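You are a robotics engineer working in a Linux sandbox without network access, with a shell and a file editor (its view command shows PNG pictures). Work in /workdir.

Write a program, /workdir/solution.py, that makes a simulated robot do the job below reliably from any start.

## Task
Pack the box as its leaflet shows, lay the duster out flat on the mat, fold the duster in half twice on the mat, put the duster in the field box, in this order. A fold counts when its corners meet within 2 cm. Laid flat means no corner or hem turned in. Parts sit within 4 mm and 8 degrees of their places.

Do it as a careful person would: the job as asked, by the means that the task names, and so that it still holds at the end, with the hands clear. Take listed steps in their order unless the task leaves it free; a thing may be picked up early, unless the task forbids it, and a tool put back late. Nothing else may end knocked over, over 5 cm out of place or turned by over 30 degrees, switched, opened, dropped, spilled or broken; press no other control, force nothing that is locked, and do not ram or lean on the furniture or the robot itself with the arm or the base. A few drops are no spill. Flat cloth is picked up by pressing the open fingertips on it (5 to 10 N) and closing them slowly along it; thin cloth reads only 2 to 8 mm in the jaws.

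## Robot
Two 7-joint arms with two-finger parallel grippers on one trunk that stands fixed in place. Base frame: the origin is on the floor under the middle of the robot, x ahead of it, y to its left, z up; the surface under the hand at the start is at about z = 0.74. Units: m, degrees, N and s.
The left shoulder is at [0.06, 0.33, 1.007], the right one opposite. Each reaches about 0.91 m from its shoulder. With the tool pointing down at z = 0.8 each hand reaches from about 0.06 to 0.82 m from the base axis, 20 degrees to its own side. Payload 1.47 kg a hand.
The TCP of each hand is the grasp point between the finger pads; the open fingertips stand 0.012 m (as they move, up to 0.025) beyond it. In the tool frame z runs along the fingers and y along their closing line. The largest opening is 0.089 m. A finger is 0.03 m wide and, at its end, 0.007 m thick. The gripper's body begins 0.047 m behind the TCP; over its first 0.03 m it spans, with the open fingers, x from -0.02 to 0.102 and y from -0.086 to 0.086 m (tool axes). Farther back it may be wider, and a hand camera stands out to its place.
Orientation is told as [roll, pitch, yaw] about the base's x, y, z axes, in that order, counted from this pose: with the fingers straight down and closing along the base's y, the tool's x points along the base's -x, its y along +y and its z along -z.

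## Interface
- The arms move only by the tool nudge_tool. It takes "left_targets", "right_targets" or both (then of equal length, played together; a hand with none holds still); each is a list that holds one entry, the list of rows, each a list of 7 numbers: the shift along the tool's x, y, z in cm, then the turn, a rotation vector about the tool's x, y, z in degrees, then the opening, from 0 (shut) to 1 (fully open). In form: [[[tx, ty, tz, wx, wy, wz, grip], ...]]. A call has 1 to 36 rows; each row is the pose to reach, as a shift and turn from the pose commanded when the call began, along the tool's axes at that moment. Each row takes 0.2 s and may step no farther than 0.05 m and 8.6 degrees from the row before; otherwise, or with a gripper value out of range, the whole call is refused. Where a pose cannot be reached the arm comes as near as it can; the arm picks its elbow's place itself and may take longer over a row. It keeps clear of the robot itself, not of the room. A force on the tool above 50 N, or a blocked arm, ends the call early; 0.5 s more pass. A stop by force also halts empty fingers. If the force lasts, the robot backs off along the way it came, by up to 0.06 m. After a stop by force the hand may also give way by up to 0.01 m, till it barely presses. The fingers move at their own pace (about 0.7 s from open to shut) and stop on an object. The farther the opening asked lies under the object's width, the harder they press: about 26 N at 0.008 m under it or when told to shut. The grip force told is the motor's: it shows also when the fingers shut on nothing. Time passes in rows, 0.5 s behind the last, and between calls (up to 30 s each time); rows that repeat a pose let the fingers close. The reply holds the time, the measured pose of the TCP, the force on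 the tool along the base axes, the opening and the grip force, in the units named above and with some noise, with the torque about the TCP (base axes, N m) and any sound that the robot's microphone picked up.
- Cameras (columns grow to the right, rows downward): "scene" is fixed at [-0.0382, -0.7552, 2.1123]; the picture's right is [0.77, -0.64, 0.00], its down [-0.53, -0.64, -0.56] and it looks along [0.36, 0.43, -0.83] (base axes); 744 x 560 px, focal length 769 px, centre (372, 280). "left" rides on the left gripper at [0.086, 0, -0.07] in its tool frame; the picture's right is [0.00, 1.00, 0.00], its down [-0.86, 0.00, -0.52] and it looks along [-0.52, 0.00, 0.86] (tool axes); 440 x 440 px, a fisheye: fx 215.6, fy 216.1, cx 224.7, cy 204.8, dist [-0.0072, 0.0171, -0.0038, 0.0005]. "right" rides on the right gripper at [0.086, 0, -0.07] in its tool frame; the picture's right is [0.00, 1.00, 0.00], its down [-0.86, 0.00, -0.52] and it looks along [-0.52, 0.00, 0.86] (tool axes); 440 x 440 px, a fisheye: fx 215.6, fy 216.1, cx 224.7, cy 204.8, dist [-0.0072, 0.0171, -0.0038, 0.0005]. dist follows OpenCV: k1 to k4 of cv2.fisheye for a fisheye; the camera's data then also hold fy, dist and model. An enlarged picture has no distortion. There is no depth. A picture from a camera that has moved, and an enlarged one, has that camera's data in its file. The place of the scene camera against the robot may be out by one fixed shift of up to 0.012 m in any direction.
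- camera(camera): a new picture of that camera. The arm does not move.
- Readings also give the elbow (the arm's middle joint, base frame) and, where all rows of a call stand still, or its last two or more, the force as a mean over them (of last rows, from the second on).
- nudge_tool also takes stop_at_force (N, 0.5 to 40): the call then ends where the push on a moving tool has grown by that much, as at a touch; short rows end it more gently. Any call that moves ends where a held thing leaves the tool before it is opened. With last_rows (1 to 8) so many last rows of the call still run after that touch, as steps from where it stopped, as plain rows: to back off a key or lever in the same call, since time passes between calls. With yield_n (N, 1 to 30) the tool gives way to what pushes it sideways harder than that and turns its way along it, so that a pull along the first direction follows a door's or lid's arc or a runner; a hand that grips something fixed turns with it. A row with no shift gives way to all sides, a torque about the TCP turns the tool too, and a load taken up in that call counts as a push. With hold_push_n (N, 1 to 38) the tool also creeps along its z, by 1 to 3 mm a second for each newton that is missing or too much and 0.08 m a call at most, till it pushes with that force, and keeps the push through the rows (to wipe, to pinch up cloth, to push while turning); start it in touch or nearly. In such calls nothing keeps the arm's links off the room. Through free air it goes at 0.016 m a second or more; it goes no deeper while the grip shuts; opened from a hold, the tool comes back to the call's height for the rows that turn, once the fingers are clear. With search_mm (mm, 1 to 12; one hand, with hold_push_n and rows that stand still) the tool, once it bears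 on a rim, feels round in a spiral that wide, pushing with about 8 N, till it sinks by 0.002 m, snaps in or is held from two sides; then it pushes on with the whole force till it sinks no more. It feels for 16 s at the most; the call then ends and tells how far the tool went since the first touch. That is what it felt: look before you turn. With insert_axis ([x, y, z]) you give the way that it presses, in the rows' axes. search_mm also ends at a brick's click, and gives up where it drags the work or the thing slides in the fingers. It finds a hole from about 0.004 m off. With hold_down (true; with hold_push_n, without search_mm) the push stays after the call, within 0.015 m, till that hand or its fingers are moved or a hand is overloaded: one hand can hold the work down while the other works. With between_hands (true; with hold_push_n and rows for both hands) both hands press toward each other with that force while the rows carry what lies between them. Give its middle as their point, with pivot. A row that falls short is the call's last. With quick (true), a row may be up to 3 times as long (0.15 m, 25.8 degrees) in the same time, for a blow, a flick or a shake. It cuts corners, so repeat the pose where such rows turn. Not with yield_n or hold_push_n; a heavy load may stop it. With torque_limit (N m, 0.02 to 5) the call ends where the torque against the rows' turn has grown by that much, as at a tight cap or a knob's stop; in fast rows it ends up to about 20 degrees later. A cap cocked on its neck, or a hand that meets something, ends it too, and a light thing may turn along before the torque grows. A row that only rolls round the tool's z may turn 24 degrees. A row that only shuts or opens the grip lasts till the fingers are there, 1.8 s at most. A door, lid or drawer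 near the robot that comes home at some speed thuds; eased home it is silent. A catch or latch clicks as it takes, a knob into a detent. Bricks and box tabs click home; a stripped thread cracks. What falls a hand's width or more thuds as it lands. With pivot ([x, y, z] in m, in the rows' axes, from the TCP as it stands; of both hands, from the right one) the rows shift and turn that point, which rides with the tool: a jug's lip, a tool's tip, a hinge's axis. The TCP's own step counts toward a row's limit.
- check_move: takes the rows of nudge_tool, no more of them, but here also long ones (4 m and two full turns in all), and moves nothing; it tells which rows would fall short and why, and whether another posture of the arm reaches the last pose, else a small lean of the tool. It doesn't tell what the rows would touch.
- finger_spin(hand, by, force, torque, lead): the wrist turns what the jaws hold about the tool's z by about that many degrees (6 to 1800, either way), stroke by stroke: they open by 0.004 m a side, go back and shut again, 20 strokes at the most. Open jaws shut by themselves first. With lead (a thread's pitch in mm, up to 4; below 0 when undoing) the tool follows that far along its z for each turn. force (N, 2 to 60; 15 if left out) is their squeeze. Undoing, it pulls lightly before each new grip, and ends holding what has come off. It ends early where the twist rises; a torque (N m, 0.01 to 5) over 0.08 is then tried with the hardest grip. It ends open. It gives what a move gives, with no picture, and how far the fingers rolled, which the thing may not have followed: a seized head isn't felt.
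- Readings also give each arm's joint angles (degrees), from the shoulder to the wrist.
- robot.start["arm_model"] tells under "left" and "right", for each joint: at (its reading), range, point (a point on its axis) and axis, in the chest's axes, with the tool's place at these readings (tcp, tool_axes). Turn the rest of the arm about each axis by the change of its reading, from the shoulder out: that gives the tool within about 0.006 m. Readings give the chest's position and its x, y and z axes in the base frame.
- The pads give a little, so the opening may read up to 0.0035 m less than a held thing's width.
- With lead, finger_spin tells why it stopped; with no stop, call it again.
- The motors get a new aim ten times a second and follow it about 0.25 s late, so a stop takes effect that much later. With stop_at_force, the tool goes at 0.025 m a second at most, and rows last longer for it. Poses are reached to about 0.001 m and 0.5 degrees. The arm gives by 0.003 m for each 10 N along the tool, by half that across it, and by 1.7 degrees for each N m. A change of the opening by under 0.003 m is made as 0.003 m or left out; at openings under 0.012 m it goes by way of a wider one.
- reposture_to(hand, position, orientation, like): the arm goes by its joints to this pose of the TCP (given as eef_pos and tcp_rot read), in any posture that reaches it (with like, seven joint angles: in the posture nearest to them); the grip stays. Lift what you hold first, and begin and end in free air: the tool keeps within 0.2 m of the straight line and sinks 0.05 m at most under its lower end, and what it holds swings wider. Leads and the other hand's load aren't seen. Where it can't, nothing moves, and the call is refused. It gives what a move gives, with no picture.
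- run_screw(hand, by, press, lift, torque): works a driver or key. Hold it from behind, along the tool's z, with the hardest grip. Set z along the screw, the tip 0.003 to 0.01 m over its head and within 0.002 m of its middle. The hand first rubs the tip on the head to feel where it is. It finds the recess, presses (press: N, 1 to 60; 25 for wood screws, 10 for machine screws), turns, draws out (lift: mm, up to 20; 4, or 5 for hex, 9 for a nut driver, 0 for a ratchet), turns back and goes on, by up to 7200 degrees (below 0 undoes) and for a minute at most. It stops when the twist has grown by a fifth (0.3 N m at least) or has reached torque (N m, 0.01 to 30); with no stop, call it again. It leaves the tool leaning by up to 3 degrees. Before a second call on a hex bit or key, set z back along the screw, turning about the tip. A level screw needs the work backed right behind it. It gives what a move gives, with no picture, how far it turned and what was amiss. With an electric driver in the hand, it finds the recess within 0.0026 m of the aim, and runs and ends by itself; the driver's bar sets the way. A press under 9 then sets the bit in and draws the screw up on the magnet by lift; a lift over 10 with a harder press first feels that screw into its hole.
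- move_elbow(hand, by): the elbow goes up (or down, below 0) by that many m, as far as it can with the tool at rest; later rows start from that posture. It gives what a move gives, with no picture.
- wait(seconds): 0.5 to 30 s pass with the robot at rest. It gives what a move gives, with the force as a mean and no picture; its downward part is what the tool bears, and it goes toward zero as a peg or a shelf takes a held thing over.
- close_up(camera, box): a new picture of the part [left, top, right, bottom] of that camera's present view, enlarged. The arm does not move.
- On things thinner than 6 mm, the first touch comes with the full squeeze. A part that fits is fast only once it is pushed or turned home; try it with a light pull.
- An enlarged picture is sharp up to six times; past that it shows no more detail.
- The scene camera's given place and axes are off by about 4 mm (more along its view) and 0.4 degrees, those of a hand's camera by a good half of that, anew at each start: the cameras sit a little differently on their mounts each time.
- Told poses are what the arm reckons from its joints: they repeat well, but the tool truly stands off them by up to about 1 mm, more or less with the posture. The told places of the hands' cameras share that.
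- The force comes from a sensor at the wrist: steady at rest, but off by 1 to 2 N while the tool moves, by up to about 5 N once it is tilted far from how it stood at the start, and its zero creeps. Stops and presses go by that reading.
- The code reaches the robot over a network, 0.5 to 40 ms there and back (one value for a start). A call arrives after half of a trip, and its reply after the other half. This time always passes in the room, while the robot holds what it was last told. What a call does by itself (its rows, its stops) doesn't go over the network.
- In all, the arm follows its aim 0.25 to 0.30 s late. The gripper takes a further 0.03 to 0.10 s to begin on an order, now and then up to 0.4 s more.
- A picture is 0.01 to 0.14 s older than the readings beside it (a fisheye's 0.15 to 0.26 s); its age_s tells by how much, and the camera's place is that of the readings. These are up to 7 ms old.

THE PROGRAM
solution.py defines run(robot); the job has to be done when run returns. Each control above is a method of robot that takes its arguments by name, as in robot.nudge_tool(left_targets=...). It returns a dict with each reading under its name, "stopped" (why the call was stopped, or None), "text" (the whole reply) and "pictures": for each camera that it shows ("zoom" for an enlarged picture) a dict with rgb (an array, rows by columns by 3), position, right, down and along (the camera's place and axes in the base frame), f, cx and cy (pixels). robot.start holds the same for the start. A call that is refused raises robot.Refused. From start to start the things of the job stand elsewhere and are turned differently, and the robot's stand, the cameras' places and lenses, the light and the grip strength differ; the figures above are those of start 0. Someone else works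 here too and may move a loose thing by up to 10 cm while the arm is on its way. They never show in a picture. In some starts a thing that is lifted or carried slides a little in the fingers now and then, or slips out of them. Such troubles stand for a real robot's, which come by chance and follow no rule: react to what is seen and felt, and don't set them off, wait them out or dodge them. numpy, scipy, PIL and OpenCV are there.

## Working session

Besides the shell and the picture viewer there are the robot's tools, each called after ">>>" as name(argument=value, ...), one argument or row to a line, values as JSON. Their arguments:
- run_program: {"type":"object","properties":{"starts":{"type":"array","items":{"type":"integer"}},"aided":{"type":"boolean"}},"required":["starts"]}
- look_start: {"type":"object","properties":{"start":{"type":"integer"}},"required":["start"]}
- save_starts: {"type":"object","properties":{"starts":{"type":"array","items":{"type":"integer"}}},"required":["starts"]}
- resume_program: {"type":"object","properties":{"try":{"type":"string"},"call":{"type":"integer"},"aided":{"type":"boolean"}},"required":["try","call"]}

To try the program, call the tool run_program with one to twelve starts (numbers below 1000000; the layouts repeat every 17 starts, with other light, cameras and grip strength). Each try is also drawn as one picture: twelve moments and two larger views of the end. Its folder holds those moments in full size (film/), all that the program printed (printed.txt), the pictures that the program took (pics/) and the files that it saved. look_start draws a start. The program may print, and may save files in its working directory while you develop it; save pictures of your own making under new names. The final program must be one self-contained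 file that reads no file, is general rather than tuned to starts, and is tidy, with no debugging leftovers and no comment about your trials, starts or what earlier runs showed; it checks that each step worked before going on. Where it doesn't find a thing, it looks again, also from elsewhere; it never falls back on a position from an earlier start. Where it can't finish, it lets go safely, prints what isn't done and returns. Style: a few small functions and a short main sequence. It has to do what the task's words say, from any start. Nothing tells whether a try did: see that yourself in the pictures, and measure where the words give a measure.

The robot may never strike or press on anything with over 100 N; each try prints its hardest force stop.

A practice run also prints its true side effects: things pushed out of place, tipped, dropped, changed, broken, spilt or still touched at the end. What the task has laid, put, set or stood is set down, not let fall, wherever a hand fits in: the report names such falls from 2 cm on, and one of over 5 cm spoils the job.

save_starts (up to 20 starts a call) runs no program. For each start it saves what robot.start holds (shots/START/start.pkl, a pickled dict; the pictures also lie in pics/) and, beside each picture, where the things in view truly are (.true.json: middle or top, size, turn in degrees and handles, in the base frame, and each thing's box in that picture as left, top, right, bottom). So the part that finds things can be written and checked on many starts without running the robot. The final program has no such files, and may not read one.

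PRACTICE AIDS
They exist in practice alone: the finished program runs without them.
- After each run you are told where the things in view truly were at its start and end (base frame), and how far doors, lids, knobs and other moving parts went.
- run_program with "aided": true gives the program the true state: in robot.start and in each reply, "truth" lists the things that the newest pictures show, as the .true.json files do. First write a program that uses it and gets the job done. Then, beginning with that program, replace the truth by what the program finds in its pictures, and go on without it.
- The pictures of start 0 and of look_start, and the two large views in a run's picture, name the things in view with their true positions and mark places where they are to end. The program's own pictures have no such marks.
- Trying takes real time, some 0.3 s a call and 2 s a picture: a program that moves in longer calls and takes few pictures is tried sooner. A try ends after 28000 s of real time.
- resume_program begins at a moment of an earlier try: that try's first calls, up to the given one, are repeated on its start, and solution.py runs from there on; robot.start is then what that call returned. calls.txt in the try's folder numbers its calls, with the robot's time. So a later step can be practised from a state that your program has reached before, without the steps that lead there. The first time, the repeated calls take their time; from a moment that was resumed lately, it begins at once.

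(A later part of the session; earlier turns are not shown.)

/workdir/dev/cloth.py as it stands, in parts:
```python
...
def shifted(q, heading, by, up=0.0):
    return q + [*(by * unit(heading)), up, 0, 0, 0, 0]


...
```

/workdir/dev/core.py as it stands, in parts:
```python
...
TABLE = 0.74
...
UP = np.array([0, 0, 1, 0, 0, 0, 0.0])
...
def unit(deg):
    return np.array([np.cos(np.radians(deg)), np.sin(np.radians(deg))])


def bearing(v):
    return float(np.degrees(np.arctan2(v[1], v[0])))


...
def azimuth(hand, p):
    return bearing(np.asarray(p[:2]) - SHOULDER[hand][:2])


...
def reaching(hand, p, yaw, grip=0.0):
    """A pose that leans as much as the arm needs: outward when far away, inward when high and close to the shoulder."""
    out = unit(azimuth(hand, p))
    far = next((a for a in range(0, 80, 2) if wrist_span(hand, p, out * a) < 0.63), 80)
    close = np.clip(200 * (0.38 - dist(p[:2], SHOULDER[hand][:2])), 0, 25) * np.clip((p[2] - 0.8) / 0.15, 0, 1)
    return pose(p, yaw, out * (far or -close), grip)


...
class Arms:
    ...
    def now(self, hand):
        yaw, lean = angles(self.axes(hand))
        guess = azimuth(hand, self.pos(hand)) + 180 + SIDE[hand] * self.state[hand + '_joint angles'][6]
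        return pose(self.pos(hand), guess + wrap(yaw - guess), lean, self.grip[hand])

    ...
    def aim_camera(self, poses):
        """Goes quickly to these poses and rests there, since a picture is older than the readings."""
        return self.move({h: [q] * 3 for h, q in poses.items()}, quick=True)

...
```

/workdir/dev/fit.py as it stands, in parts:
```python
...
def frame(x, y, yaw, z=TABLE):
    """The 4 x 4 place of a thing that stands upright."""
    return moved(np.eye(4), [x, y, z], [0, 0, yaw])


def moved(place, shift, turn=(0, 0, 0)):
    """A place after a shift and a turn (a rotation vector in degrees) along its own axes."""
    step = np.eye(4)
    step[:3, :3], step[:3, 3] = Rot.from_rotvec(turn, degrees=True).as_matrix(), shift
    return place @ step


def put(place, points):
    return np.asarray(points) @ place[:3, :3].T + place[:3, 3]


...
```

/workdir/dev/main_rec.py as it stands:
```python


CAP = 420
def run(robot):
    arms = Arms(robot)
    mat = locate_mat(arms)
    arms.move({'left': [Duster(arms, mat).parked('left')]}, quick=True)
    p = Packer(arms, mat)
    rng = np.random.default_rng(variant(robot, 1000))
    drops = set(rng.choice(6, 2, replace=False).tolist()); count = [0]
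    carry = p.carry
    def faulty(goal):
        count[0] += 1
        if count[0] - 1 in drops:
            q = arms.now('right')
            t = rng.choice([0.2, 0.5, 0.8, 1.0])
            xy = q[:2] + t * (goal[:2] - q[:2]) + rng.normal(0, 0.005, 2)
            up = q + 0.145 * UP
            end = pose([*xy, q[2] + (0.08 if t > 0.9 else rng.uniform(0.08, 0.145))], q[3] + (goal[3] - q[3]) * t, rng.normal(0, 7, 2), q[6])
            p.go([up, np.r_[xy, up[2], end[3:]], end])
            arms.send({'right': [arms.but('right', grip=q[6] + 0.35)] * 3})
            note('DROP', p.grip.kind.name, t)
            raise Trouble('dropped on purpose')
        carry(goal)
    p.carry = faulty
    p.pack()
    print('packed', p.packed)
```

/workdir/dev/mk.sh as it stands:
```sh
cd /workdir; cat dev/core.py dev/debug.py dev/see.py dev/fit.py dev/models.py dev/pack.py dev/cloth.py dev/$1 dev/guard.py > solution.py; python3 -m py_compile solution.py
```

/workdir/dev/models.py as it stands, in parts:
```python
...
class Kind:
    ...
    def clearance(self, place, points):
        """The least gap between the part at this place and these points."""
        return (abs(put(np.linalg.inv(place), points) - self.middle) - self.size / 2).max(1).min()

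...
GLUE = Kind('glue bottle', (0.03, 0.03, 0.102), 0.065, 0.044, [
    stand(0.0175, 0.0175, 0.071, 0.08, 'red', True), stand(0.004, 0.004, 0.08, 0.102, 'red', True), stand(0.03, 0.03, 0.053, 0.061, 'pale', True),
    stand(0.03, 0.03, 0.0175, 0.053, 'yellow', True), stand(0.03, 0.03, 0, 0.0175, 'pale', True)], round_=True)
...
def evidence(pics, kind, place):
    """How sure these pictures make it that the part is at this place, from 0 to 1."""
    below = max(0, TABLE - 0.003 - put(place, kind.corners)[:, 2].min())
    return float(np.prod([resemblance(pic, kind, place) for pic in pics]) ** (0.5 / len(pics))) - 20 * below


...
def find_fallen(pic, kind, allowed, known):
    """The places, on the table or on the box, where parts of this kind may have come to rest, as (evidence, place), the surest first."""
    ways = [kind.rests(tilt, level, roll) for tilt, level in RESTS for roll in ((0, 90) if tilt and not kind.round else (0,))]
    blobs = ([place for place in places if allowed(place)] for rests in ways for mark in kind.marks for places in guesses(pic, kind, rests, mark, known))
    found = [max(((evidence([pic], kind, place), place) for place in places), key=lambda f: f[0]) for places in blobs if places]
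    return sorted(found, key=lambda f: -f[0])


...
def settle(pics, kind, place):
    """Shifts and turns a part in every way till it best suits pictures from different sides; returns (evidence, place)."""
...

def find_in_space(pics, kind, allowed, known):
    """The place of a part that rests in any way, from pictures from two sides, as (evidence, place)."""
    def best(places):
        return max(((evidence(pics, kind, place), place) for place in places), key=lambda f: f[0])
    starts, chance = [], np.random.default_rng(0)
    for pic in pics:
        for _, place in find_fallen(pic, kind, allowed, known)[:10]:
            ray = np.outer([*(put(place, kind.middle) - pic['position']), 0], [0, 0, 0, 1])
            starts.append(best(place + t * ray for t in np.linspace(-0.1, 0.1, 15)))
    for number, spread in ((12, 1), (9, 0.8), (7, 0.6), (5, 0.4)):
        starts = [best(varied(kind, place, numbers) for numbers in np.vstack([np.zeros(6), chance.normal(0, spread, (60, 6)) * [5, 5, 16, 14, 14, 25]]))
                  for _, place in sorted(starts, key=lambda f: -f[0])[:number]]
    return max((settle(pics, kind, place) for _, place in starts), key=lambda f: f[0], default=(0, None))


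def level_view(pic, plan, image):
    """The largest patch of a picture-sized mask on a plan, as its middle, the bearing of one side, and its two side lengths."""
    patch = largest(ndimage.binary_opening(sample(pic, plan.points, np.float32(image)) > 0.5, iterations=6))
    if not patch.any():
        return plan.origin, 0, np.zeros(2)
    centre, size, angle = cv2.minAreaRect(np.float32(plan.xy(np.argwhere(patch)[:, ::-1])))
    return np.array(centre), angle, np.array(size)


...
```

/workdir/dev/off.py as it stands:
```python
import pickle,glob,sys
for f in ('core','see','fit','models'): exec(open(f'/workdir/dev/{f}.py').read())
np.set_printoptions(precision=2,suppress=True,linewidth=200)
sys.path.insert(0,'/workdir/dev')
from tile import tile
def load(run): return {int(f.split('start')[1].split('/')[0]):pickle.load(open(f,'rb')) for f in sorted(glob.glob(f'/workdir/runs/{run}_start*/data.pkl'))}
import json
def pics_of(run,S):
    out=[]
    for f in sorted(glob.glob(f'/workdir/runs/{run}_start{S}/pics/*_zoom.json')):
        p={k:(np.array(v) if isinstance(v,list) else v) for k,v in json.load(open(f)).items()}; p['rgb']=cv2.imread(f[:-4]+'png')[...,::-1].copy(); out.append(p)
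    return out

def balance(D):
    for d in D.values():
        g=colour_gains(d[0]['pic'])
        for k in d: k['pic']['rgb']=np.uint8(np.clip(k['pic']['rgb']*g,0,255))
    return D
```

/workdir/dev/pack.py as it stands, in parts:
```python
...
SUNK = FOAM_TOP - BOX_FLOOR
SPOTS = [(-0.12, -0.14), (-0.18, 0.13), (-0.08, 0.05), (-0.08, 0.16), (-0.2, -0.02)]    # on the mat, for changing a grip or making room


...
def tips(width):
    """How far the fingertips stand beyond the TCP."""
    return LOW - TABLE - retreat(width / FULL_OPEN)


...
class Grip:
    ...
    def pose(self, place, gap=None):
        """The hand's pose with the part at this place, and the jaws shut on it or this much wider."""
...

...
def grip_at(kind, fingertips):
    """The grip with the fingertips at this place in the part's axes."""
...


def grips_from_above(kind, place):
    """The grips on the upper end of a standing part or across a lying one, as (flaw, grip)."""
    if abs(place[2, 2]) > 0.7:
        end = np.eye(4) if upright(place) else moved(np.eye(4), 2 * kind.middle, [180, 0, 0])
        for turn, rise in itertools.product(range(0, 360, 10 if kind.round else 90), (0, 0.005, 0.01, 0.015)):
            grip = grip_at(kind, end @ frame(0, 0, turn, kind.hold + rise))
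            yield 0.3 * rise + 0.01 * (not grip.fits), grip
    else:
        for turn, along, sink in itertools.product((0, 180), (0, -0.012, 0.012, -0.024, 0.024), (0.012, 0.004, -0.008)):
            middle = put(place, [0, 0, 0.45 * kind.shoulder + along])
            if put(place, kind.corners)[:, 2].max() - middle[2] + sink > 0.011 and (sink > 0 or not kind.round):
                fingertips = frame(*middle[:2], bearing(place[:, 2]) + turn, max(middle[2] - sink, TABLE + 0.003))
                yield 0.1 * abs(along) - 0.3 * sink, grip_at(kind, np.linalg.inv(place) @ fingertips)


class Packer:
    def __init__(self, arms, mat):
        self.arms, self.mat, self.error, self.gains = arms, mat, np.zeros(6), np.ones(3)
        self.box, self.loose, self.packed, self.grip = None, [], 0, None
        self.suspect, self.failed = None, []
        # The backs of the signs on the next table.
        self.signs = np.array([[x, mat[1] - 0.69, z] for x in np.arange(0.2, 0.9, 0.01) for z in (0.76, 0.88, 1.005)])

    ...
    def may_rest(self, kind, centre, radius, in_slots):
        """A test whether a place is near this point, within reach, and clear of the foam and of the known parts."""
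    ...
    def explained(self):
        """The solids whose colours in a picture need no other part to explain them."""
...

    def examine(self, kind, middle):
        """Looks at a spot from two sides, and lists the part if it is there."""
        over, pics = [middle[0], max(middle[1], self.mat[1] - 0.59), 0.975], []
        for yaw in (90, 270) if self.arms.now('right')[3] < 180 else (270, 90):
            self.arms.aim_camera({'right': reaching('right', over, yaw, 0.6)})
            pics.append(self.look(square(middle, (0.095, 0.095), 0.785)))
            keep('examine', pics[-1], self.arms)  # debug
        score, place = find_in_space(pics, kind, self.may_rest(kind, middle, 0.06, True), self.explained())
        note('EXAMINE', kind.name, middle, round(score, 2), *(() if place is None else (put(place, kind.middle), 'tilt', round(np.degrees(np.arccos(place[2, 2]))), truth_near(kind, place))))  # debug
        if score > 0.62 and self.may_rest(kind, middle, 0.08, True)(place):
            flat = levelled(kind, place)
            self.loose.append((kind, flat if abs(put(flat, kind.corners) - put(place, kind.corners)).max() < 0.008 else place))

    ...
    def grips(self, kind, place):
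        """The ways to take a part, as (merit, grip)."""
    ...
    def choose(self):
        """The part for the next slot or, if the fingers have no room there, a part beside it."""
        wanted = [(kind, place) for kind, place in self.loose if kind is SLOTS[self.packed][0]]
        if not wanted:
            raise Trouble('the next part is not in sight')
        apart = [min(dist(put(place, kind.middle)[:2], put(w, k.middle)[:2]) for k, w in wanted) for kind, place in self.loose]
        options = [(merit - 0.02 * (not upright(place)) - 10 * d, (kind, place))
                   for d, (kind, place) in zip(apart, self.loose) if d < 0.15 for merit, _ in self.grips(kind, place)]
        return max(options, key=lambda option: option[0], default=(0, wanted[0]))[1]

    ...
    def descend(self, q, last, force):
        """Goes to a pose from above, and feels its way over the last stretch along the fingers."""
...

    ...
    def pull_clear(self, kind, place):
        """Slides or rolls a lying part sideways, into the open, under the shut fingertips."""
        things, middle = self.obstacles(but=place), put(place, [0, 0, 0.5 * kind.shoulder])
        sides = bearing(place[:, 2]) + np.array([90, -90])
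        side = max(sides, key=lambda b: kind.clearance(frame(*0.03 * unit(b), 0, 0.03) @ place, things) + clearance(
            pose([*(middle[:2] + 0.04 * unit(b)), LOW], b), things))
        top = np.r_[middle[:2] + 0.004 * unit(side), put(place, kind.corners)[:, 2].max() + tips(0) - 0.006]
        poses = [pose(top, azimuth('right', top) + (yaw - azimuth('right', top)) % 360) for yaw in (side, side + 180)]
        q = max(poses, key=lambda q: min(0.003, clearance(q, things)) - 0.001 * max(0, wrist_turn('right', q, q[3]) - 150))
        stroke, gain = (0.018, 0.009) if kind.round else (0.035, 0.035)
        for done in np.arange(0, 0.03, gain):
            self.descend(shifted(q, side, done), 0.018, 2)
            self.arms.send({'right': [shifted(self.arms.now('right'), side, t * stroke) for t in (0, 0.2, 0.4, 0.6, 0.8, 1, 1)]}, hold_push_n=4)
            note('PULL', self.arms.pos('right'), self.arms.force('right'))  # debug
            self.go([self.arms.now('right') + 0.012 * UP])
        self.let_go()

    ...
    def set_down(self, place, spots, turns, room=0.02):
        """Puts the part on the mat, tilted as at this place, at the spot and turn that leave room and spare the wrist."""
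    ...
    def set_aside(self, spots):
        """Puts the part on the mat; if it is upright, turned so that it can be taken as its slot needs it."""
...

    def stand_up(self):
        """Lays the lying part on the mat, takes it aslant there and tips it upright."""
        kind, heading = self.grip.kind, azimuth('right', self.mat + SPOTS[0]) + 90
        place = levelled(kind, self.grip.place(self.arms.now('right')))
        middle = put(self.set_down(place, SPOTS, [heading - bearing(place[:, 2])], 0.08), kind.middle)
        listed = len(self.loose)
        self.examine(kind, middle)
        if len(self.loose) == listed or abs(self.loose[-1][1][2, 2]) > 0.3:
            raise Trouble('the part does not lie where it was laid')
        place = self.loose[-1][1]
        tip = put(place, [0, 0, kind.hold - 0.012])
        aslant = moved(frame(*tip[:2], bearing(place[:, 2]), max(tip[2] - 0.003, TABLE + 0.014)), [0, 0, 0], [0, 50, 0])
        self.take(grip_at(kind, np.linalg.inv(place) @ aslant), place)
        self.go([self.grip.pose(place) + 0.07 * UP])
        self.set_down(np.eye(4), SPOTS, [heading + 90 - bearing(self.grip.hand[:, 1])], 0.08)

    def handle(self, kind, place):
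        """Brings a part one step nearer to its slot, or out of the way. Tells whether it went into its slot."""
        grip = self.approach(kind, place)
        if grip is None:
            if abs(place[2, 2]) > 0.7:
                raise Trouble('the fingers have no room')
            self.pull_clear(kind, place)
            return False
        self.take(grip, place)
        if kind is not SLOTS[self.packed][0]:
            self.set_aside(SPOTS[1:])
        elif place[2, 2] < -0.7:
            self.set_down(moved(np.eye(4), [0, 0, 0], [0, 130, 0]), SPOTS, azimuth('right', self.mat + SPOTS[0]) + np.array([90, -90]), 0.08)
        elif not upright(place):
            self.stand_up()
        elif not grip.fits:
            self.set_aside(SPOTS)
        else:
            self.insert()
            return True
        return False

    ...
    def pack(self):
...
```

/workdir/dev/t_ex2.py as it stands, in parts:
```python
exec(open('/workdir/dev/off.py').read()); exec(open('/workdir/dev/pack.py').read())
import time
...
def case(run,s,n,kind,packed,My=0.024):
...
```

```bash
cd /workdir; python3 - <<'EOF'
s=open('dev/models.py').read()
old=s[s.index("def find_in_space"):s.index("def level_view")]
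new='''def find_in_space(pics, kind, allowed, known):
    """The place of a part that rests in any way, from pictures from two sides, as (evidence, place)."""
    starts = []
    for pic in pics:
        for _, place in find_fallen(pic, kind, allowed, known)[:10]:
            ray = np.outer([*(put(place, kind.middle) - pic['position']), 0], [0, 0, 0, 1])
            starts.append(max(((evidence(pics, kind, p), p) for p in (place + t * ray for t in np.linspace(-0.1, 0.1, 15))), key=lambda f: f[0]))
    return max((settle(pics, kind, place) for _, place in sorted(starts, key=lambda f: -f[0])[:5]), key=lambda f: f[0], default=(0, None))


'''
s=s.replace(old,new)
open('dev/models.py','w').write(s)

s=open('dev/pack.py').read()
s=s.replace('''SPOTS = [(-0.12, -0.14), (-0.18, 0.13), (-0.08, 0.05), (-0.08, 0.16), (-0.2, -0.02)]    # on the mat, for changing a grip or making room
''','''# Spots on the mat, from its middle: for changing a grip, and for parts that are in the way.
NEAR_SPOTS, FAR_SPOTS = [(-0.12, -0.13), (-0.12, -0.03)], [(-0.08, 0.16), (-0.18, 0.13), (-0.08, 0.07)]
''')
s=s.replace('''        for turn, along, sink in itertools.product((0, 180), (0, -0.012, 0.012, -0.024, 0.024), (0.012, 0.004, -0.008)):
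            middle = put(place, [0, 0, 0.45 * kind.shoulder + along])
            if put(place, kind.corners)[:, 2].max() - middle[2] + sink > 0.011 and (sink > 0 or not kind.round):
                fingertips = frame(*middle[:2], bearing(place[:, 2]) + turn, max(middle[2] - sink, TABLE + 0.003))
                yield 0.1 * abs(along) - 0.3 * sink, grip_at(kind, np.linalg.inv(place) @ fingertips)
''','''        for turn, roll, along, sink in itertools.product((0, 180), (0, -22, 22), (0, -0.012, 0.012, -0.024, 0.024), (0.012, 0.004, -0.008)):
            middle = put(place, [0, 0, 0.45 * kind.shoulder + along])
            depth = min(sink, middle[2] - TABLE - (0.014 if roll else 0.003))
            if depth > (0.001 if kind.round else 0.011 + middle[2] - put(place, kind.corners)[:, 2].max()):
                fingertips = moved(moved(frame(*middle[:2], bearing(place[:, 2]) + turn, middle[2]), [0, 0, 0], [roll, 0, 0]), [0, 0, -depth])
                yield 0.1 * abs(along) - 0.3 * depth + 0.0004 * abs(roll), grip_at(kind, np.linalg.inv(place) @ fingertips)
''')
s=s.replace("self.suspect, self.failed = None, []","self.suspect, self.failed, self.searches = None, [], 0")
s=s.replace('''        over, pics = [middle[0], max(middle[1], self.mat[1] - 0.59), 0.975], []
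        for yaw in (90, 270) if self.arms.now('right')[3] < 180 else (270, 90):
            self.arms.aim_camera({'right': reaching('right', over, yaw, 0.6)})
''','''        over, pics = [middle[0], max(middle[1], self.mat[1] - 0.59), 0.975], []
        for yaw in (90, 270) if self.arms.now('right')[3] < 180 else (270, 90):
            self.arms.aim_camera({'right': reaching('right', over, yaw + (0, 40, -30)[self.searches % 3], 0.6)})
''')
s=s.replace("if score > 0.62 and self.may_rest(kind, middle, 0.08, True)(place):","if score > max(0.52, 0.62 - 0.025 * self.searches) and self.may_rest(kind, middle, 0.08, True)(place):")
s=s.replace('''        if not wanted:
            raise''','''        self.searches = 0 if wanted else self.searches + 1
        if not wanted:
            raise''')
s=s.replace('''        top = np.r_[middle[:2] + 0.004 * unit(side), put(place, kind.corners)[:, 2].max() + tips(0) - 0.006]''',
'''        top = np.r_[middle[:2] + 0.004 * unit(side), middle[2] + tips(0)]''')
s=s.replace("self.descend(shifted(q, side, done), 0.018, 2)","self.descend(shifted(q, side, done), 0.04, 2)")
s=s.replace("q = max(poses, key=lambda q: min(0.003, clearance(q, things))","q = max(poses, key=lambda q: min(0.003, clearance(q + 0.012 * UP, things))")
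s=s.replace("azimuth('right', self.mat + SPOTS[0])","azimuth('right', self.mat + NEAR_SPOTS[0])")
s=s.replace("self.set_down(place, SPOTS, [heading - bearing(place[:, 2])], 0.08)","self.set_down(place, NEAR_SPOTS, [heading - bearing(place[:, 2])], 0.05)")
s=s.replace("self.set_down(np.eye(4), SPOTS, [heading + 90 - bearing(self.grip.hand[:, 1])], 0.08)","self.set_down(np.eye(4), NEAR_SPOTS, [heading + 90 - bearing(self.grip.hand[:, 1])], 0.04)")
s=s.replace("self.set_aside(SPOTS[1:])","self.set_aside(FAR_SPOTS)").replace("self.set_aside(SPOTS)","self.set_aside(NEAR_SPOTS + FAR_SPOTS)")
s=s.replace("[0, 130, 0]), SPOTS, azimuth('right', self.mat + NEAR_SPOTS[0]) + np.array([90, -90]), 0.08)","[0, 130, 0]), NEAR_SPOTS, azimuth('right', self.mat + NEAR_SPOTS[0]) + np.array([90, -90]), 0.04)")
open('dev/pack.py','w').write(s)
EOF
grep -n "SPOTS" dev/pack.py | cut -c1-150; cat > dev/t_g2.py <<'EOF'
exec(open('/workdir/dev/t_ex2.py').read().split("if __name__")[0])
p,pics,T=case('060',2,3,GLUE,2,0.124); c=np.array(T['centre'])
sc,pl=find_in_space(pics,GLUE,p.may_rest(GLUE,c,0.06,True),p.explained()); p.loose=[(GLUE,pl)]
t0=time.time(); G=sorted(p.grips(GLUE,pl),key=lambda g:-g[0]); print(time.time()-t0,len(G))
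for m,g in G[:5]: print(round(m,4),np.round(g.pose(pl),3).tolist())
EOF
python3 dev/t_g2.py; sed -i 's/^CAP = 420/CAP = 480/' dev/main_rec.py; sh dev/mk.sh main_rec.py
```

```text
9:NEAR_SPOTS, FAR_SPOTS = [(-0.12, -0.13), (-0.12, -0.03)], [(-0.08, 0.16), (-0.18, 0.13), (-0.08, 0.07)]
382:        kind, heading = self.grip.kind, azimuth('right', self.mat + NEAR_SPOTS[0]) + 90
384:        middle = put(self.set_down(place, NEAR_SPOTS, [heading - bearing(place[:, 2])], 0.05), kind.middle)
394:        self.set_down(np.eye(4), NEAR_SPOTS, [heading + 90 - bearing(self.grip.hand[:, 1])], 0.04)
406:            self.set_aside(FAR_SPOTS)
408:            self.set_down(moved(np.eye(4), [0, 0, 0], [0, 130, 0]), NEAR_SPOTS, azimuth('right', self.mat + NEAR_SPOTS[0]) + np.array([90, -90]), 
412:            self.set_aside(NEAR_SPOTS + FAR_SPOTS)
422:                self.set_aside(NEAR_SPOTS + FAR_SPOTS)
0.010573863983154297 1
-0.0072 [0.446, -0.322, 0.822, 179.932, 0.026, 22.0, 0.282]
```

>>> run_program(
  starts=[0,1,2,3,4,5,6,7,8,9,10,11],
  aided=true,
)

```text
start 0: the program ran to its end; ended at 488 s after 339 calls; force stops 0; side effects: none; picture: runs/061_start0/film.png
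truly, at the start (base frame, m): flight pack middle [0.559, -0.413, 0.795], turned 65.0 degrees; flight pack middle [0.641, -0.461, 0.795], turned 174.0 degrees; glue bottle middle [0.597, -0.539, 0.791], turned -156.0 degrees; propeller tube middle [0.635, -0.395, 0.807], turned -169.0 degrees; cell checker middle [0.542, -0.545, 0.778], turned 3.0 degrees; duster middle [0.694, 0.086, 0.761], its own corners [[0.65, 0.173, 0.741], [0.605, 0.092, 0.754], [0.756, -0.012, 0.8], [0.741, 0.162, 0.745]], 17% lying open; mat top [0.482, 0.024, 0.74], turned -90.0 degrees; field box top [0.343, -0.421, 0.746], turned -90.0 degrees; charging chart middle [0.243, -0.764, 0.873], turned 0.0 degrees; field box middle [0.375, -0.421, 0.763], turned -90.0 degrees
truly, at the end (base frame, m): flight pack middle [0.477, -0.368, 0.801], turned -90.0 degrees; flight pack middle [0.476, -0.325, 0.801], turned 90.0 degrees; glue bottle middle [0.478, -0.417, 0.797], turned -103.0 degrees; propeller tube middle [0.477, -0.471, 0.813], turned -173.0 degrees; cell checker middle [0.365, -0.103, 0.778], turned 0.0 degrees; duster middle [0.694, 0.086, 0.761], its own corners [[0.65, 0.173, 0.741], [0.605, 0.092, 0.754], [0.756, -0.012, 0.8], [0.741, 0.162, 0.745]], 17% lying open; mat top [0.482, 0.024, 0.74], turned -90.0 degrees; field box top [0.343, -0.422, 0.746], turned -90.0 degrees; folded teal t-shirt middle [0.378, 0.461, 0.771], turned -89.0 degrees; folded teal t-shirt middle [0.376, 0.453, 0.75], turned -91.0 degrees; field box middle [0.375, -0.422, 0.763], turned -90.0 degrees
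packed 4

start 1: the program ran to its end; ended at 270 s after 193 calls; force stops 0; side effects: none; picture: runs/061_start1/film.png
truly, at the start (base frame, m): flight pack middle [0.572, -0.334, 0.795], turned -120.0 degrees; flight pack middle [0.675, -0.358, 0.795], turned 35.0 degrees; glue bottle middle [0.562, -0.432, 0.791], turned 102.0 degrees; propeller tube middle [0.646, -0.458, 0.807], turned 151.0 degrees; cell checker middle [0.619, -0.533, 0.778], turned 120.0 degrees; duster middle [0.592, 0.066, 0.761], its own corners [[0.542, 0.159, 0.741], [0.497, 0.099, 0.747], [0.696, -0.058, 0.741], [0.589, 0.12, 0.749]], 20% lying open; mat top [0.482, 0.024, 0.74], turned -90.0 degrees; field box top [0.343, -0.421, 0.746], turned -90.0 degrees; charging chart middle [0.243, -0.764, 0.873], turned 0.0 degrees; field box middle [0.375, -0.421, 0.763], turned -90.0 degrees
truly, at the end (base frame, m): flight pack middle [0.477, -0.324, 0.801], turned -89.0 degrees; flight pack middle [0.477, -0.369, 0.801], turned 90.0 degrees; glue bottle middle [0.477, -0.417, 0.797], turned 170.0 degrees; propeller tube middle [0.477, -0.471, 0.813], turned 150.0 degrees; cell checker middle [0.477, -0.521, 0.784], turned -90.0 degrees; duster middle [0.592, 0.066, 0.761], its own corners [[0.542, 0.159, 0.741], [0.497, 0.099, 0.747], [0.696, -0.058, 0.741], [0.589, 0.12, 0.749]], 20% lying open; mat top [0.482, 0.024, 0.74], turned -90.0 degrees; field box top [0.343, -0.422, 0.746], turned -90.0 degrees; field box middle [0.375, -0.422, 0.763], turned -90.0 degrees; folded teal t-shirt middle [0.378, 0.461, 0.771], turned -89.0 degrees; folded teal t-shirt middle [0.376, 0.453, 0.75], turned -91.0 degrees; charging chart middle [0.243, -0.764, 0.873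], turned 0.0 degrees; motor leaflet middle [0.763, -0.764, 0.873], turned 0.0 degrees; field box leaflet middle [0.831, -0.359, 0.873], turned -97.0 degrees
packed 5

start 2: the program ran to its end; ended at 395 s after 263 calls; force stops 0; side effects: none; picture: runs/061_start2/film.png
truly, at the start (base frame, m): flight pack middle [0.556, -0.217, 0.795], turned -31.0 degrees; flight pack middle [0.603, -0.375, 0.795], turned -69.0 degrees; glue bottle middle [0.565, -0.317, 0.791], turned 136.0 degrees; propeller tube middle [0.665, -0.21, 0.807], turned 82.0 degrees; cell checker middle [0.558, -0.449, 0.778], turned 124.0 degrees; duster middle [0.619, 0.193, 0.762], its own corners [[0.566, 0.287, 0.741], [0.531, 0.225, 0.753], [0.707, 0.058, 0.744], [0.609, 0.256, 0.763]], 20% lying open; mat top [0.482, 0.124, 0.74], turned -90.0 degrees; field box top [0.343, -0.321, 0.746], turned -90.0 degrees; charging chart middle [0.243, -0.664, 0.873], turned 0.0 degrees; field box middle [0.375, -0.321, 0.763], turned -90.0 degrees
truly, at the end (base frame, m): flight pack middle [0.478, -0.269, 0.801], turned -90.0 degrees; flight pack middle [0.48, -0.224, 0.801], turned -91.0 degrees; glue bottle middle [0.477, -0.316, 0.797], turned -14.0 degrees; propeller tube middle [0.477, -0.371, 0.813], turned 123.0 degrees; cell checker middle [0.476, -0.422, 0.784], turned -92.0 degrees; duster middle [0.619, 0.193, 0.762], its own corners [[0.566, 0.287, 0.741], [0.531, 0.225, 0.753], [0.707, 0.058, 0.744], [0.609, 0.256, 0.763]], 20% lying open; mat top [0.482, 0.124, 0.74], turned -90.0 degrees; field box top [0.345, -0.32, 0.746], turned -91.0 degrees; field box middle [0.376, -0.32, 0.763], turned -91.0 degrees; folded teal t-shirt middle [0.378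, 0.561, 0.771], turned -89.0 degrees; folded teal t-shirt middle [0.376, 0.553, 0.75], turned -91.0 degrees; charging chart middle [0.243, -0.664, 0.873], turned 0.0 degrees; motor leaflet middle [0.763, -0.664, 0.873], turned 0.0 degrees; field box leaflet middle [0.846, -0.245, 0.873], turned -85.0 degrees
packed 5

start 3: the program ran to its end; ended at 498 s after 359 calls; force stops 0; side effects: none; picture: runs/061_start3/film.png
truly, at the start (base frame, m): flight pack middle [0.554, -0.442, 0.795], turned -119.0 degrees; flight pack middle [0.633, -0.552, 0.795], turned -25.0 degrees; glue bottle middle [0.626, -0.492, 0.791], turned 41.0 degrees; propeller tube middle [0.604, -0.364, 0.807], turned 176.0 degrees; cell checker middle [0.622, -0.287, 0.778], turned -72.0 degrees; duster middle [0.666, 0.005, 0.762], its own corners [[0.605, 0.087, 0.741], [0.569, 0.022, 0.747], [0.776, -0.113, 0.746], [0.716, 0.078, 0.741]], 19% lying open; mat top [0.482, 0.024, 0.74], turned -90.0 degrees; field box top [0.344, -0.421, 0.746], turned -90.0 degrees; charging chart middle [0.243, -0.764, 0.873], turned 0.0 degrees; field box middle [0.375, -0.421, 0.763], turned -90.0 degrees; folded teal t-shirt middle [0.378, 0.461, 0.771], turned -89.0 degrees
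truly, at the end (base frame, m): flight pack middle [0.475, -0.368, 0.801], turned -90.0 degrees; flight pack middle [0.476, -0.322, 0.801], turned -90.0 degrees; glue bottle middle [0.475, -0.416, 0.797], turned 43.0 degrees; propeller tube middle [0.475, -0.47, 0.813], turned 137.0 degrees; cell checker middle [0.476, -0.521, 0.784], turned -90.0 degrees; duster middle [0.666, 0.005, 0.762], its own corners [[0.605, 0.087, 0.741], [0.569, 0.022, 0.747], [0.776, -0.113, 0.746], [0.716, 0.078, 0.741]], 19% lying open; mat top [0.482, 0.024, 0.74], turned -90.0 degrees; field box top [0.343, -0.421, 0.746], turned -90.0 degrees; field box middle [0.374, -0.421, 0.763], turned -90.0 degrees; folded teal t-shirt middle [0.378, 0.461, 0.771], turned -89.0 degrees; folded teal t-shirt middle [0.376, 0.453, 0.75], turned -91.0 degrees; charging chart middle [0.243, -0.764, 0.873], turned 0.0 degrees; motor leaflet middle [0.763, -0.764, 0.873], turned 0.0 degrees; field box leaflet middle [0.852, -0.352, 0.873], turned -82.0 degrees
packed 5

start 4: the program ran to its end; ended at 495 s after 394 calls; force stops 0; side effects: none; picture: runs/061_start4/film.png
truly, at the start (base frame, m): flight pack middle [0.573, -0.399, 0.795], turned -76.0 degrees; flight pack middle [0.629, -0.392, 0.795], turned -90.0 degrees; glue bottle middle [0.649, -0.498, 0.791], turned 60.0 degrees; propeller tube middle [0.657, -0.307, 0.807], turned -171.0 degrees; cell checker middle [0.582, -0.488, 0.778], turned 131.0 degrees; duster middle [0.688, 0.021, 0.763], its own corners [[0.624, 0.107, 0.741], [0.597, 0.017, 0.748], [0.799, -0.068, 0.741], [0.64, 0.078, 0.784]], 18% lying open; mat top [0.482, 0.024, 0.74], turned -90.0 degrees; field box top [0.343, -0.421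, 0.746], turned -90.0 degrees; field box middle [0.375, -0.421, 0.763], turned -90.0 degrees; field box leaflet middle [0.861, -0.318, 0.873], turned -95.0 degrees; teal t-shirt middle [0.881, 0.114, 0.779], its own corners (two of the hem, then the upper outer ends) [[0.8, 0.119, 0.746], [0.876, 0.137, 0.745], [0.897, 0.015, 0.745], [0.82, 0.187, 0.747]], the middle of its top edge [0.973, 0.061, 0.746], 17% lying open; laundry tub middle [0.872, 0.104, 0.782], turned -90.0 degrees; folded teal t-shirt middle [0.378, 0.461, 0.771], turned -89.0 degrees; folded teal t-shirt middle [0.376, 0.453, 0.75], turned -91.0 degrees
truly, at the end (base frame, m): flight pack middle [0.476, -0.323, 0.801], turned -90.0 degrees; flight pack middle [0.283, -0.144, 0.752], turned 78.0 degrees; glue bottle middle [0.649, -0.498, 0.791], turned 60.0 degrees; propeller tube middle [0.657, -0.307, 0.807], turned -171.0 degrees; cell checker middle [0.582, -0.488, 0.778], turned 131.0 degrees; duster middle [0.688, 0.021, 0.763], its own corners [[0.624, 0.107, 0.741], [0.597, 0.017, 0.748], [0.799, -0.068, 0.741], [0.64, 0.078, 0.784]], 18% lying open; mat top [0.482, 0.024, 0.74], turned -90.0 degrees; field box top [0.343, -0.421, 0.746], turned -90.0 degrees; field box middle [0.375, -0.421, 0.763], turned -90.0 degrees; folded teal t-shirt middle [0.378, 0.461, 0.771], turned -89.0 degrees; folded teal t-shirt middle [0.376, 0.453, 0.75], turned -91.0 degrees; field box leaflet middle [0.861, -0.318, 0.873], turned -95.0 degrees; carton of wheels middle [0.937, 0.31, 1.236], turned -88.0 degrees
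packed 1

start 5: the program ran to its end; ended at 333 s after 234 calls; force stops 0; side effects: none; picture: runs/061_start5/film.png
truly, at the start (base frame, m): flight pack middle [0.581, -0.298, 0.795], turned -87.0 degrees; flight pack middle [0.652, -0.301, 0.795], turned -133.0 degrees; glue bottle middle [0.556, -0.403, 0.791], turned -24.0 degrees; propeller tube middle [0.652, -0.373, 0.807], turned -107.0 degrees; cell checker middle [0.589, -0.534, 0.778], turned 133.0 degrees; duster middle [0.691, 0.079, 0.762], its own corners [[0.655, 0.162, 0.741], [0.601, 0.102, 0.741], [0.737, -0.06, 0.741], [0.664, 0.11, 0.79]], 17% lying open; mat top [0.482, 0.024, 0.74], turned -90.0 degrees; field box top [0.343, -0.421, 0.746], turned -90.0 degrees; field box middle [0.375, -0.421, 0.763], turned -90.0 degrees; field box leaflet middle [0.847, -0.354, 0.873], turned -98.0 degrees
truly, at the end (base frame, m): flight pack middle [0.477, -0.324, 0.801], turned -90.0 degrees; flight pack middle [0.477, -0.368, 0.801], turned -90.0 degrees; glue bottle middle [0.477, -0.416, 0.797], turned -106.0 degrees; propeller tube middle [0.477, -0.47, 0.813], turned -108.0 degrees; cell checker middle [0.476, -0.521, 0.784], turned -90.0 degrees; duster middle [0.691, 0.079, 0.762], its own corners [[0.655, 0.162, 0.741], [0.601, 0.102, 0.741], [0.737, -0.06, 0.741], [0.664, 0.11, 0.79]], 17% lying open; mat top [0.482, 0.024, 0.74], turned -90.0 degrees; field box top [0.343, -0.421, 0.746], turned -90.0 degrees; field box middle [0.375, -0.421, 0.763], turned -90.0 degrees; folded teal t-shirt middle [0.378, 0.461, 0.771], turned -89.0 degrees; folded teal t-shirt middle [0.376, 0.453, 0.75], turned -91.0 degrees; charging chart middle [0.243, -0.764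, 0.873], turned 0.0 degrees; motor leaflet middle [0.763, -0.764, 0.873], turned 0.0 degrees; field box leaflet middle [0.847, -0.354, 0.873], turned -98.0 degrees
packed 5

start 6: the program ran to its end; ended at 511 s after 408 calls; force stops 0; side effects: none; picture: runs/061_start6/film.png
truly, at the start (base frame, m): flight pack middle [0.563, -0.31, 0.795], turned 49.0 degrees; flight pack middle [0.556, -0.393, 0.795], turned 65.0 degrees; glue bottle middle [0.686, -0.542, 0.791], turned -160.0 degrees; propeller tube middle [0.649, -0.461, 0.807], turned 117.0 degrees; cell checker middle [0.677, -0.316, 0.778], turned -128.0 degrees; duster middle [0.652, 0.01, 0.763], its own corners [[0.598, 0.089, 0.741], [0.559, 0.022, 0.747], [0.758, -0.084, 0.763], [0.623, 0.066, 0.781]], 18% lying open; mat top [0.482, 0.024, 0.74], turned -90.0 degrees; field box top [0.343, -0.421, 0.746], turned -90.0 degrees; charging chart middle [0.243, -0.764, 0.873], turned 0.0 degrees; field box middle [0.375, -0.421, 0.763], turned -90.0 degrees
truly, at the end (base frame, m): flight pack middle [0.477, -0.324, 0.801], turned 90.0 degrees; flight pack middle [0.384, -0.363, 0.763], turned 111.0 degrees; glue bottle middle [0.686, -0.542, 0.791], turned -160.0 degrees; propeller tube middle [0.649, -0.461, 0.807], turned 117.0 degrees; cell checker middle [0.677, -0.316, 0.778], turned -128.0 degrees; duster middle [0.652, 0.01, 0.763], its own corners [[0.598, 0.089, 0.741], [0.559, 0.022, 0.747], [0.758, -0.084, 0.763], [0.623, 0.066, 0.781]], 18% lying open; mat top [0.482, 0.024, 0.74], turned -90.0 degrees; field box top [0.344, -0.421, 0.746], turned -90.0 degrees; field box middle [0.375, -0.421, 0.763], turned -90.0 degrees; folded teal t-shirt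 middle [0.378, 0.461, 0.771], turned -89.0 degrees; folded teal t-shirt middle [0.376, 0.453, 0.75], turned -91.0 degrees; field box leaflet middle [0.856, -0.288, 0.873], turned -84.0 degrees
packed 1

start 7: the program ran to its end; ended at 359 s after 240 calls; force stops 0; side effects: none; picture: runs/061_start7/film.png
truly, at the start (base frame, m): flight pack middle [0.472, -0.585, 0.795], turned -90.0 degrees; flight pack middle [0.597, -0.318, 0.795], turned 163.0 degrees; glue bottle middle [0.671, -0.346, 0.791], turned 14.0 degrees; propeller tube middle [0.554, -0.459, 0.807], turned 107.0 degrees; cell checker middle [0.664, -0.404, 0.778], turned 81.0 degrees; duster middle [0.58, 0.056, 0.76], its own corners [[0.527, 0.15, 0.741], [0.481, 0.082, 0.748], [0.683, -0.082, 0.741], [0.572, 0.126, 0.747]], 20% lying open; mat top [0.482, 0.024, 0.74], turned -90.0 degrees; field box top [0.343, -0.421, 0.746], turned -90.0 degrees; charging chart middle [0.243, -0.764, 0.873], turned 0.0 degrees; field box middle [0.375, -0.421, 0.763], turned -90.0 degrees
truly, at the end (base frame, m): flight pack middle [0.476, -0.368, 0.801], turned 90.0 degrees; flight pack middle [0.477, -0.324, 0.801], turned 90.0 degrees; glue bottle middle [0.476, -0.415, 0.797], turned 52.0 degrees; propeller tube middle [0.476, -0.471, 0.813], turned 102.0 degrees; cell checker middle [0.477, -0.521, 0.784], turned -90.0 degrees; duster middle [0.58, 0.056, 0.76], its own corners [[0.527, 0.15, 0.741], [0.481, 0.082, 0.748], [0.683, -0.082, 0.741], [0.572, 0.126, 0.747]], 20% lying open; mat top [0.482, 0.024, 0.74], turned -90.0 degrees; field box top [0.343, -0.421, 0.746], turned -90.0 degrees; field box middle [0.375, -0.421, 0.763], turned -90.0 degrees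; folded teal t-shirt middle [0.378, 0.461, 0.771], turned -89.0 degrees; folded teal t-shirt middle [0.376, 0.453, 0.75], turned -91.0 degrees; charging chart middle [0.243, -0.764, 0.873], turned 0.0 degrees; motor leaflet middle [0.763, -0.764, 0.873], turned 0.0 degrees; field box leaflet middle [0.859, -0.324, 0.873], turned -84.0 degrees
packed 5

start 8: the program ran to its end; ended at 537 s after 361 calls; force stops 0; side effects: none; picture: runs/061_start8/film.png
truly, at the start (base frame, m): flight pack middle [0.686, -0.327, 0.795], turned -131.0 degrees; flight pack middle [0.547, -0.287, 0.795], turned 8.0 degrees; glue bottle middle [0.567, -0.233, 0.791], turned 123.0 degrees; propeller tube middle [0.64, -0.191, 0.807], turned -92.0 degrees; cell checker middle [0.679, -0.441, 0.778], turned 87.0 degrees; duster middle [0.673, 0.103, 0.763], its own corners [[0.62, 0.199, 0.741], [0.57, 0.119, 0.751], [0.777, 0.001, 0.741], [0.668, 0.119, 0.791]], 17% lying open; mat top [0.482, 0.124, 0.74], turned -90.0 degrees; field box top [0.343, -0.321, 0.746], turned -90.0 degrees; charging chart middle [0.243, -0.664, 0.873], turned 0.0 degrees; teal t-shirt middle [0.881, 0.214, 0.779], its own corners (two of the hem, then the upper outer ends) [[0.8, 0.219, 0.746], [0.876, 0.237, 0.745], [0.897, 0.115, 0.745], [0.82, 0.287, 0.747]], the middle of its top edge [0.973, 0.161, 0.746], 17% lying open; laundry tub middle [0.872, 0.204, 0.782], turned -90.0 degrees; field box middle [0.375, -0.321, 0.763], turned -90.0 degrees; folded teal t-shirt middle [0.378, 0.561, 0.771], turned -89.0 degrees; folded teal t-shirt middle [0.376, 0.553, 0.75], turned -91.0 degrees; carton of clevises middle [0.937, 0.216, 1.224], turned -93.0 degrees; carton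 of hinges middle [0.937, 0.305, 1.239], turned -91.0 degrees
truly, at the end (base frame, m): flight pack middle [0.477, -0.224, 0.801], turned -90.0 degrees; flight pack middle [0.476, -0.268, 0.801], turned 90.0 degrees; glue bottle middle [0.361, -0.003, 0.791], turned 7.0 degrees; propeller tube middle [0.4, 0.287, 0.807], turned -171.0 degrees; cell checker middle [0.679, -0.441, 0.778], turned 87.0 degrees; duster middle [0.673, 0.103, 0.763], its own corners [[0.62, 0.199, 0.741], [0.57, 0.119, 0.751], [0.777, 0.001, 0.741], [0.668, 0.119, 0.791]], 17% lying open; mat top [0.482, 0.124, 0.74], turned -90.0 degrees; field box top [0.343, -0.321, 0.746], turned -90.0 degrees; folded teal t-shirt middle [0.378, 0.561, 0.771], turned -89.0 degrees; folded teal t-shirt middle [0.376, 0.553, 0.75], turned -91.0 degrees; field box middle [0.375, -0.321, 0.763], turned -90.0 degrees; carton of wheels middle [0.937, 0.41, 1.236], turned -88.0 degrees
packed 2

start 9: the program ran to its end; ended at 529 s after 375 calls; force stops 0; side effects: none; picture: runs/061_start9/film.png
truly, at the start (base frame, m): flight pack middle [0.635, -0.551, 0.795], turned 59.0 degrees; flight pack middle [0.504, -0.59, 0.795], turned -6.0 degrees; glue bottle middle [0.565, -0.504, 0.791], turned -115.0 degrees; propeller tube middle [0.555, -0.348, 0.807], turned 18.0 degrees; cell checker middle [0.601, -0.406, 0.778], turned 90.0 degrees; duster middle [0.575, 0.004, 0.76], its own corners [[0.536, 0.104, 0.741], [0.478, 0.043, 0.741], [0.647, -0.127, 0.741], [0.701, 0.019, 0.741]], 22% lying open; mat top [0.482, 0.024, 0.74], turned -90.0 degrees; field box top [0.343, -0.421, 0.746], turned -90.0 degrees; charging chart middle [0.243, -0.764, 0.873], turned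 0.0 degrees; field box middle [0.375, -0.421, 0.763], turned -90.0 degrees
truly, at the end (base frame, m): flight pack middle [0.493, -0.356, 0.798], turned -147.0 degrees; flight pack middle [0.365, -0.111, 0.795], turned 35.0 degrees; glue bottle middle [0.565, -0.504, 0.791], turned -115.0 degrees; propeller tube middle [0.58, -0.266, 0.758], turned -20.0 degrees; cell checker middle [0.601, -0.406, 0.778], turned 90.0 degrees; duster middle [0.575, 0.004, 0.76], its own corners [[0.536, 0.104, 0.741], [0.478, 0.043, 0.741], [0.647, -0.127, 0.741], [0.701, 0.019, 0.741]], 22% lying open; mat top [0.482, 0.024, 0.74], turned -90.0 degrees; field box top [0.343, -0.422, 0.746], turned -90.0 degrees; folded teal t-shirt middle [0.378, 0.461, 0.771], turned -89.0 degrees; field box middle [0.375, -0.422, 0.763], turned -90.0 degrees; folded teal t-shirt middle [0.376, 0.453, 0.75], turned -91.0 degrees
packed 0

start 10: the program ran to its end; ended at 514 s after 355 calls; force stops 0; side effects: none; picture: runs/061_start10/film.png
truly, at the start (base frame, m): flight pack middle [0.562, -0.365, 0.795], turned 36.0 degrees; flight pack middle [0.653, -0.39, 0.795], turned -30.0 degrees; glue bottle middle [0.546, -0.492, 0.791], turned 172.0 degrees; propeller tube middle [0.584, -0.287, 0.807], turned -164.0 degrees; cell checker middle [0.676, -0.285, 0.778], turned 1.0 degrees; duster middle [0.607, 0.083, 0.761], its own corners [[0.535, 0.173, 0.741], [0.513, 0.097, 0.752], [0.699, -0.016, 0.741], [0.605, 0.16, 0.762]], 20% lying open; mat top [0.482, 0.074, 0.74], turned -90.0 degrees; field box top [0.343, -0.371, 0.746], turned -90.0 degrees; field box middle [0.375, -0.371, 0.763], turned -90.0 degrees; field box leaflet middle [0.858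, -0.288, 0.873], turned -93.0 degrees
truly, at the end (base frame, m): flight pack middle [0.475, -0.317, 0.801], turned 90.0 degrees; flight pack middle [0.475, -0.274, 0.801], turned -90.0 degrees; glue bottle middle [0.476, -0.365, 0.797], turned 169.0 degrees; propeller tube middle [0.475, -0.419, 0.813], turned 109.0 degrees; cell checker middle [0.676, -0.285, 0.778], turned 1.0 degrees; duster middle [0.607, 0.083, 0.761], its own corners [[0.535, 0.173, 0.741], [0.513, 0.097, 0.752], [0.699, -0.016, 0.741], [0.605, 0.16, 0.762]], 20% lying open; mat top [0.482, 0.074, 0.74], turned -90.0 degrees; field box top [0.343, -0.371, 0.746], turned -90.0 degrees; field box middle [0.374, -0.371, 0.763], turned -90.0 degrees; folded teal t-shirt middle [0.378, 0.511, 0.771], turned -89.0 degrees; folded teal t-shirt middle [0.376, 0.503, 0.75], turned -91.0 degrees; charging chart middle [0.243, -0.714, 0.873], turned 0.0 degrees; field box leaflet middle [0.858, -0.288, 0.873], turned -93.0 degrees; motor leaflet middle [0.763, -0.714, 0.873], turned 0.0 degrees
packed 4

start 11: the program ran to its end; ended at 507 s after 394 calls; force stops 0; side effects: none; picture: runs/061_start11/film.png
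truly, at the start (base frame, m): flight pack middle [0.565, -0.413, 0.795], turned 140.0 degrees; flight pack middle [0.63, -0.5, 0.795], turned -115.0 degrees; glue bottle middle [0.603, -0.306, 0.791], turned 177.0 degrees; propeller tube middle [0.642, -0.443, 0.807], turned 72.0 degrees; cell checker middle [0.551, -0.535, 0.778], turned -132.0 degrees; duster middle [0.612, 0.044, 0.761], its own corners [[0.545, 0.13, 0.741], [0.513, 0.06, 0.741], [0.718, -0.068, 0.751], [0.62, 0.104, 0.741]], 19% lying open; mat top [0.482, 0.024, 0.74], turned -90.0 degrees; field box top [0.343, -0.421, 0.746], turned -90.0 degrees; charging chart middle [0.243, -0.764, 0.873], turned 0.0 degrees; field box middle [0.375, -0.421, 0.763], turned -90.0 degrees
truly, at the end (base frame, m): flight pack middle [0.278, -0.018, 0.757], turned 82.0 degrees; flight pack middle [0.477, -0.324, 0.801], turned -90.0 degrees; glue bottle middle [0.678, -0.28, 0.755], turned -41.0 degrees; propeller tube middle [0.642, -0.443, 0.807], turned 72.0 degrees; cell checker middle [0.551, -0.535, 0.778], turned -132.0 degrees; duster middle [0.612, 0.044, 0.761], its own corners [[0.545, 0.13, 0.741], [0.513, 0.06, 0.741], [0.718, -0.068, 0.751], [0.62, 0.104, 0.741]], 19% lying open; mat top [0.482, 0.024, 0.74], turned -90.0 degrees; field box top [0.343, -0.421, 0.746], turned -90.0 degrees; field box middle [0.375, -0.421, 0.763], turned -90.0 degrees; folded teal t-shirt middle [0.378, 0.461, 0.771], turned -89.0 degrees; folded teal t-shirt middle [0.376, 0.453, 0.75], turned -91.0 degrees; field box leaflet middle [0.815, -0.303, 0.873], turned -87.0 degrees; carton of wheels middle [0.937, 0.31, 1.236], turned -88.0 degrees
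packed 1
```

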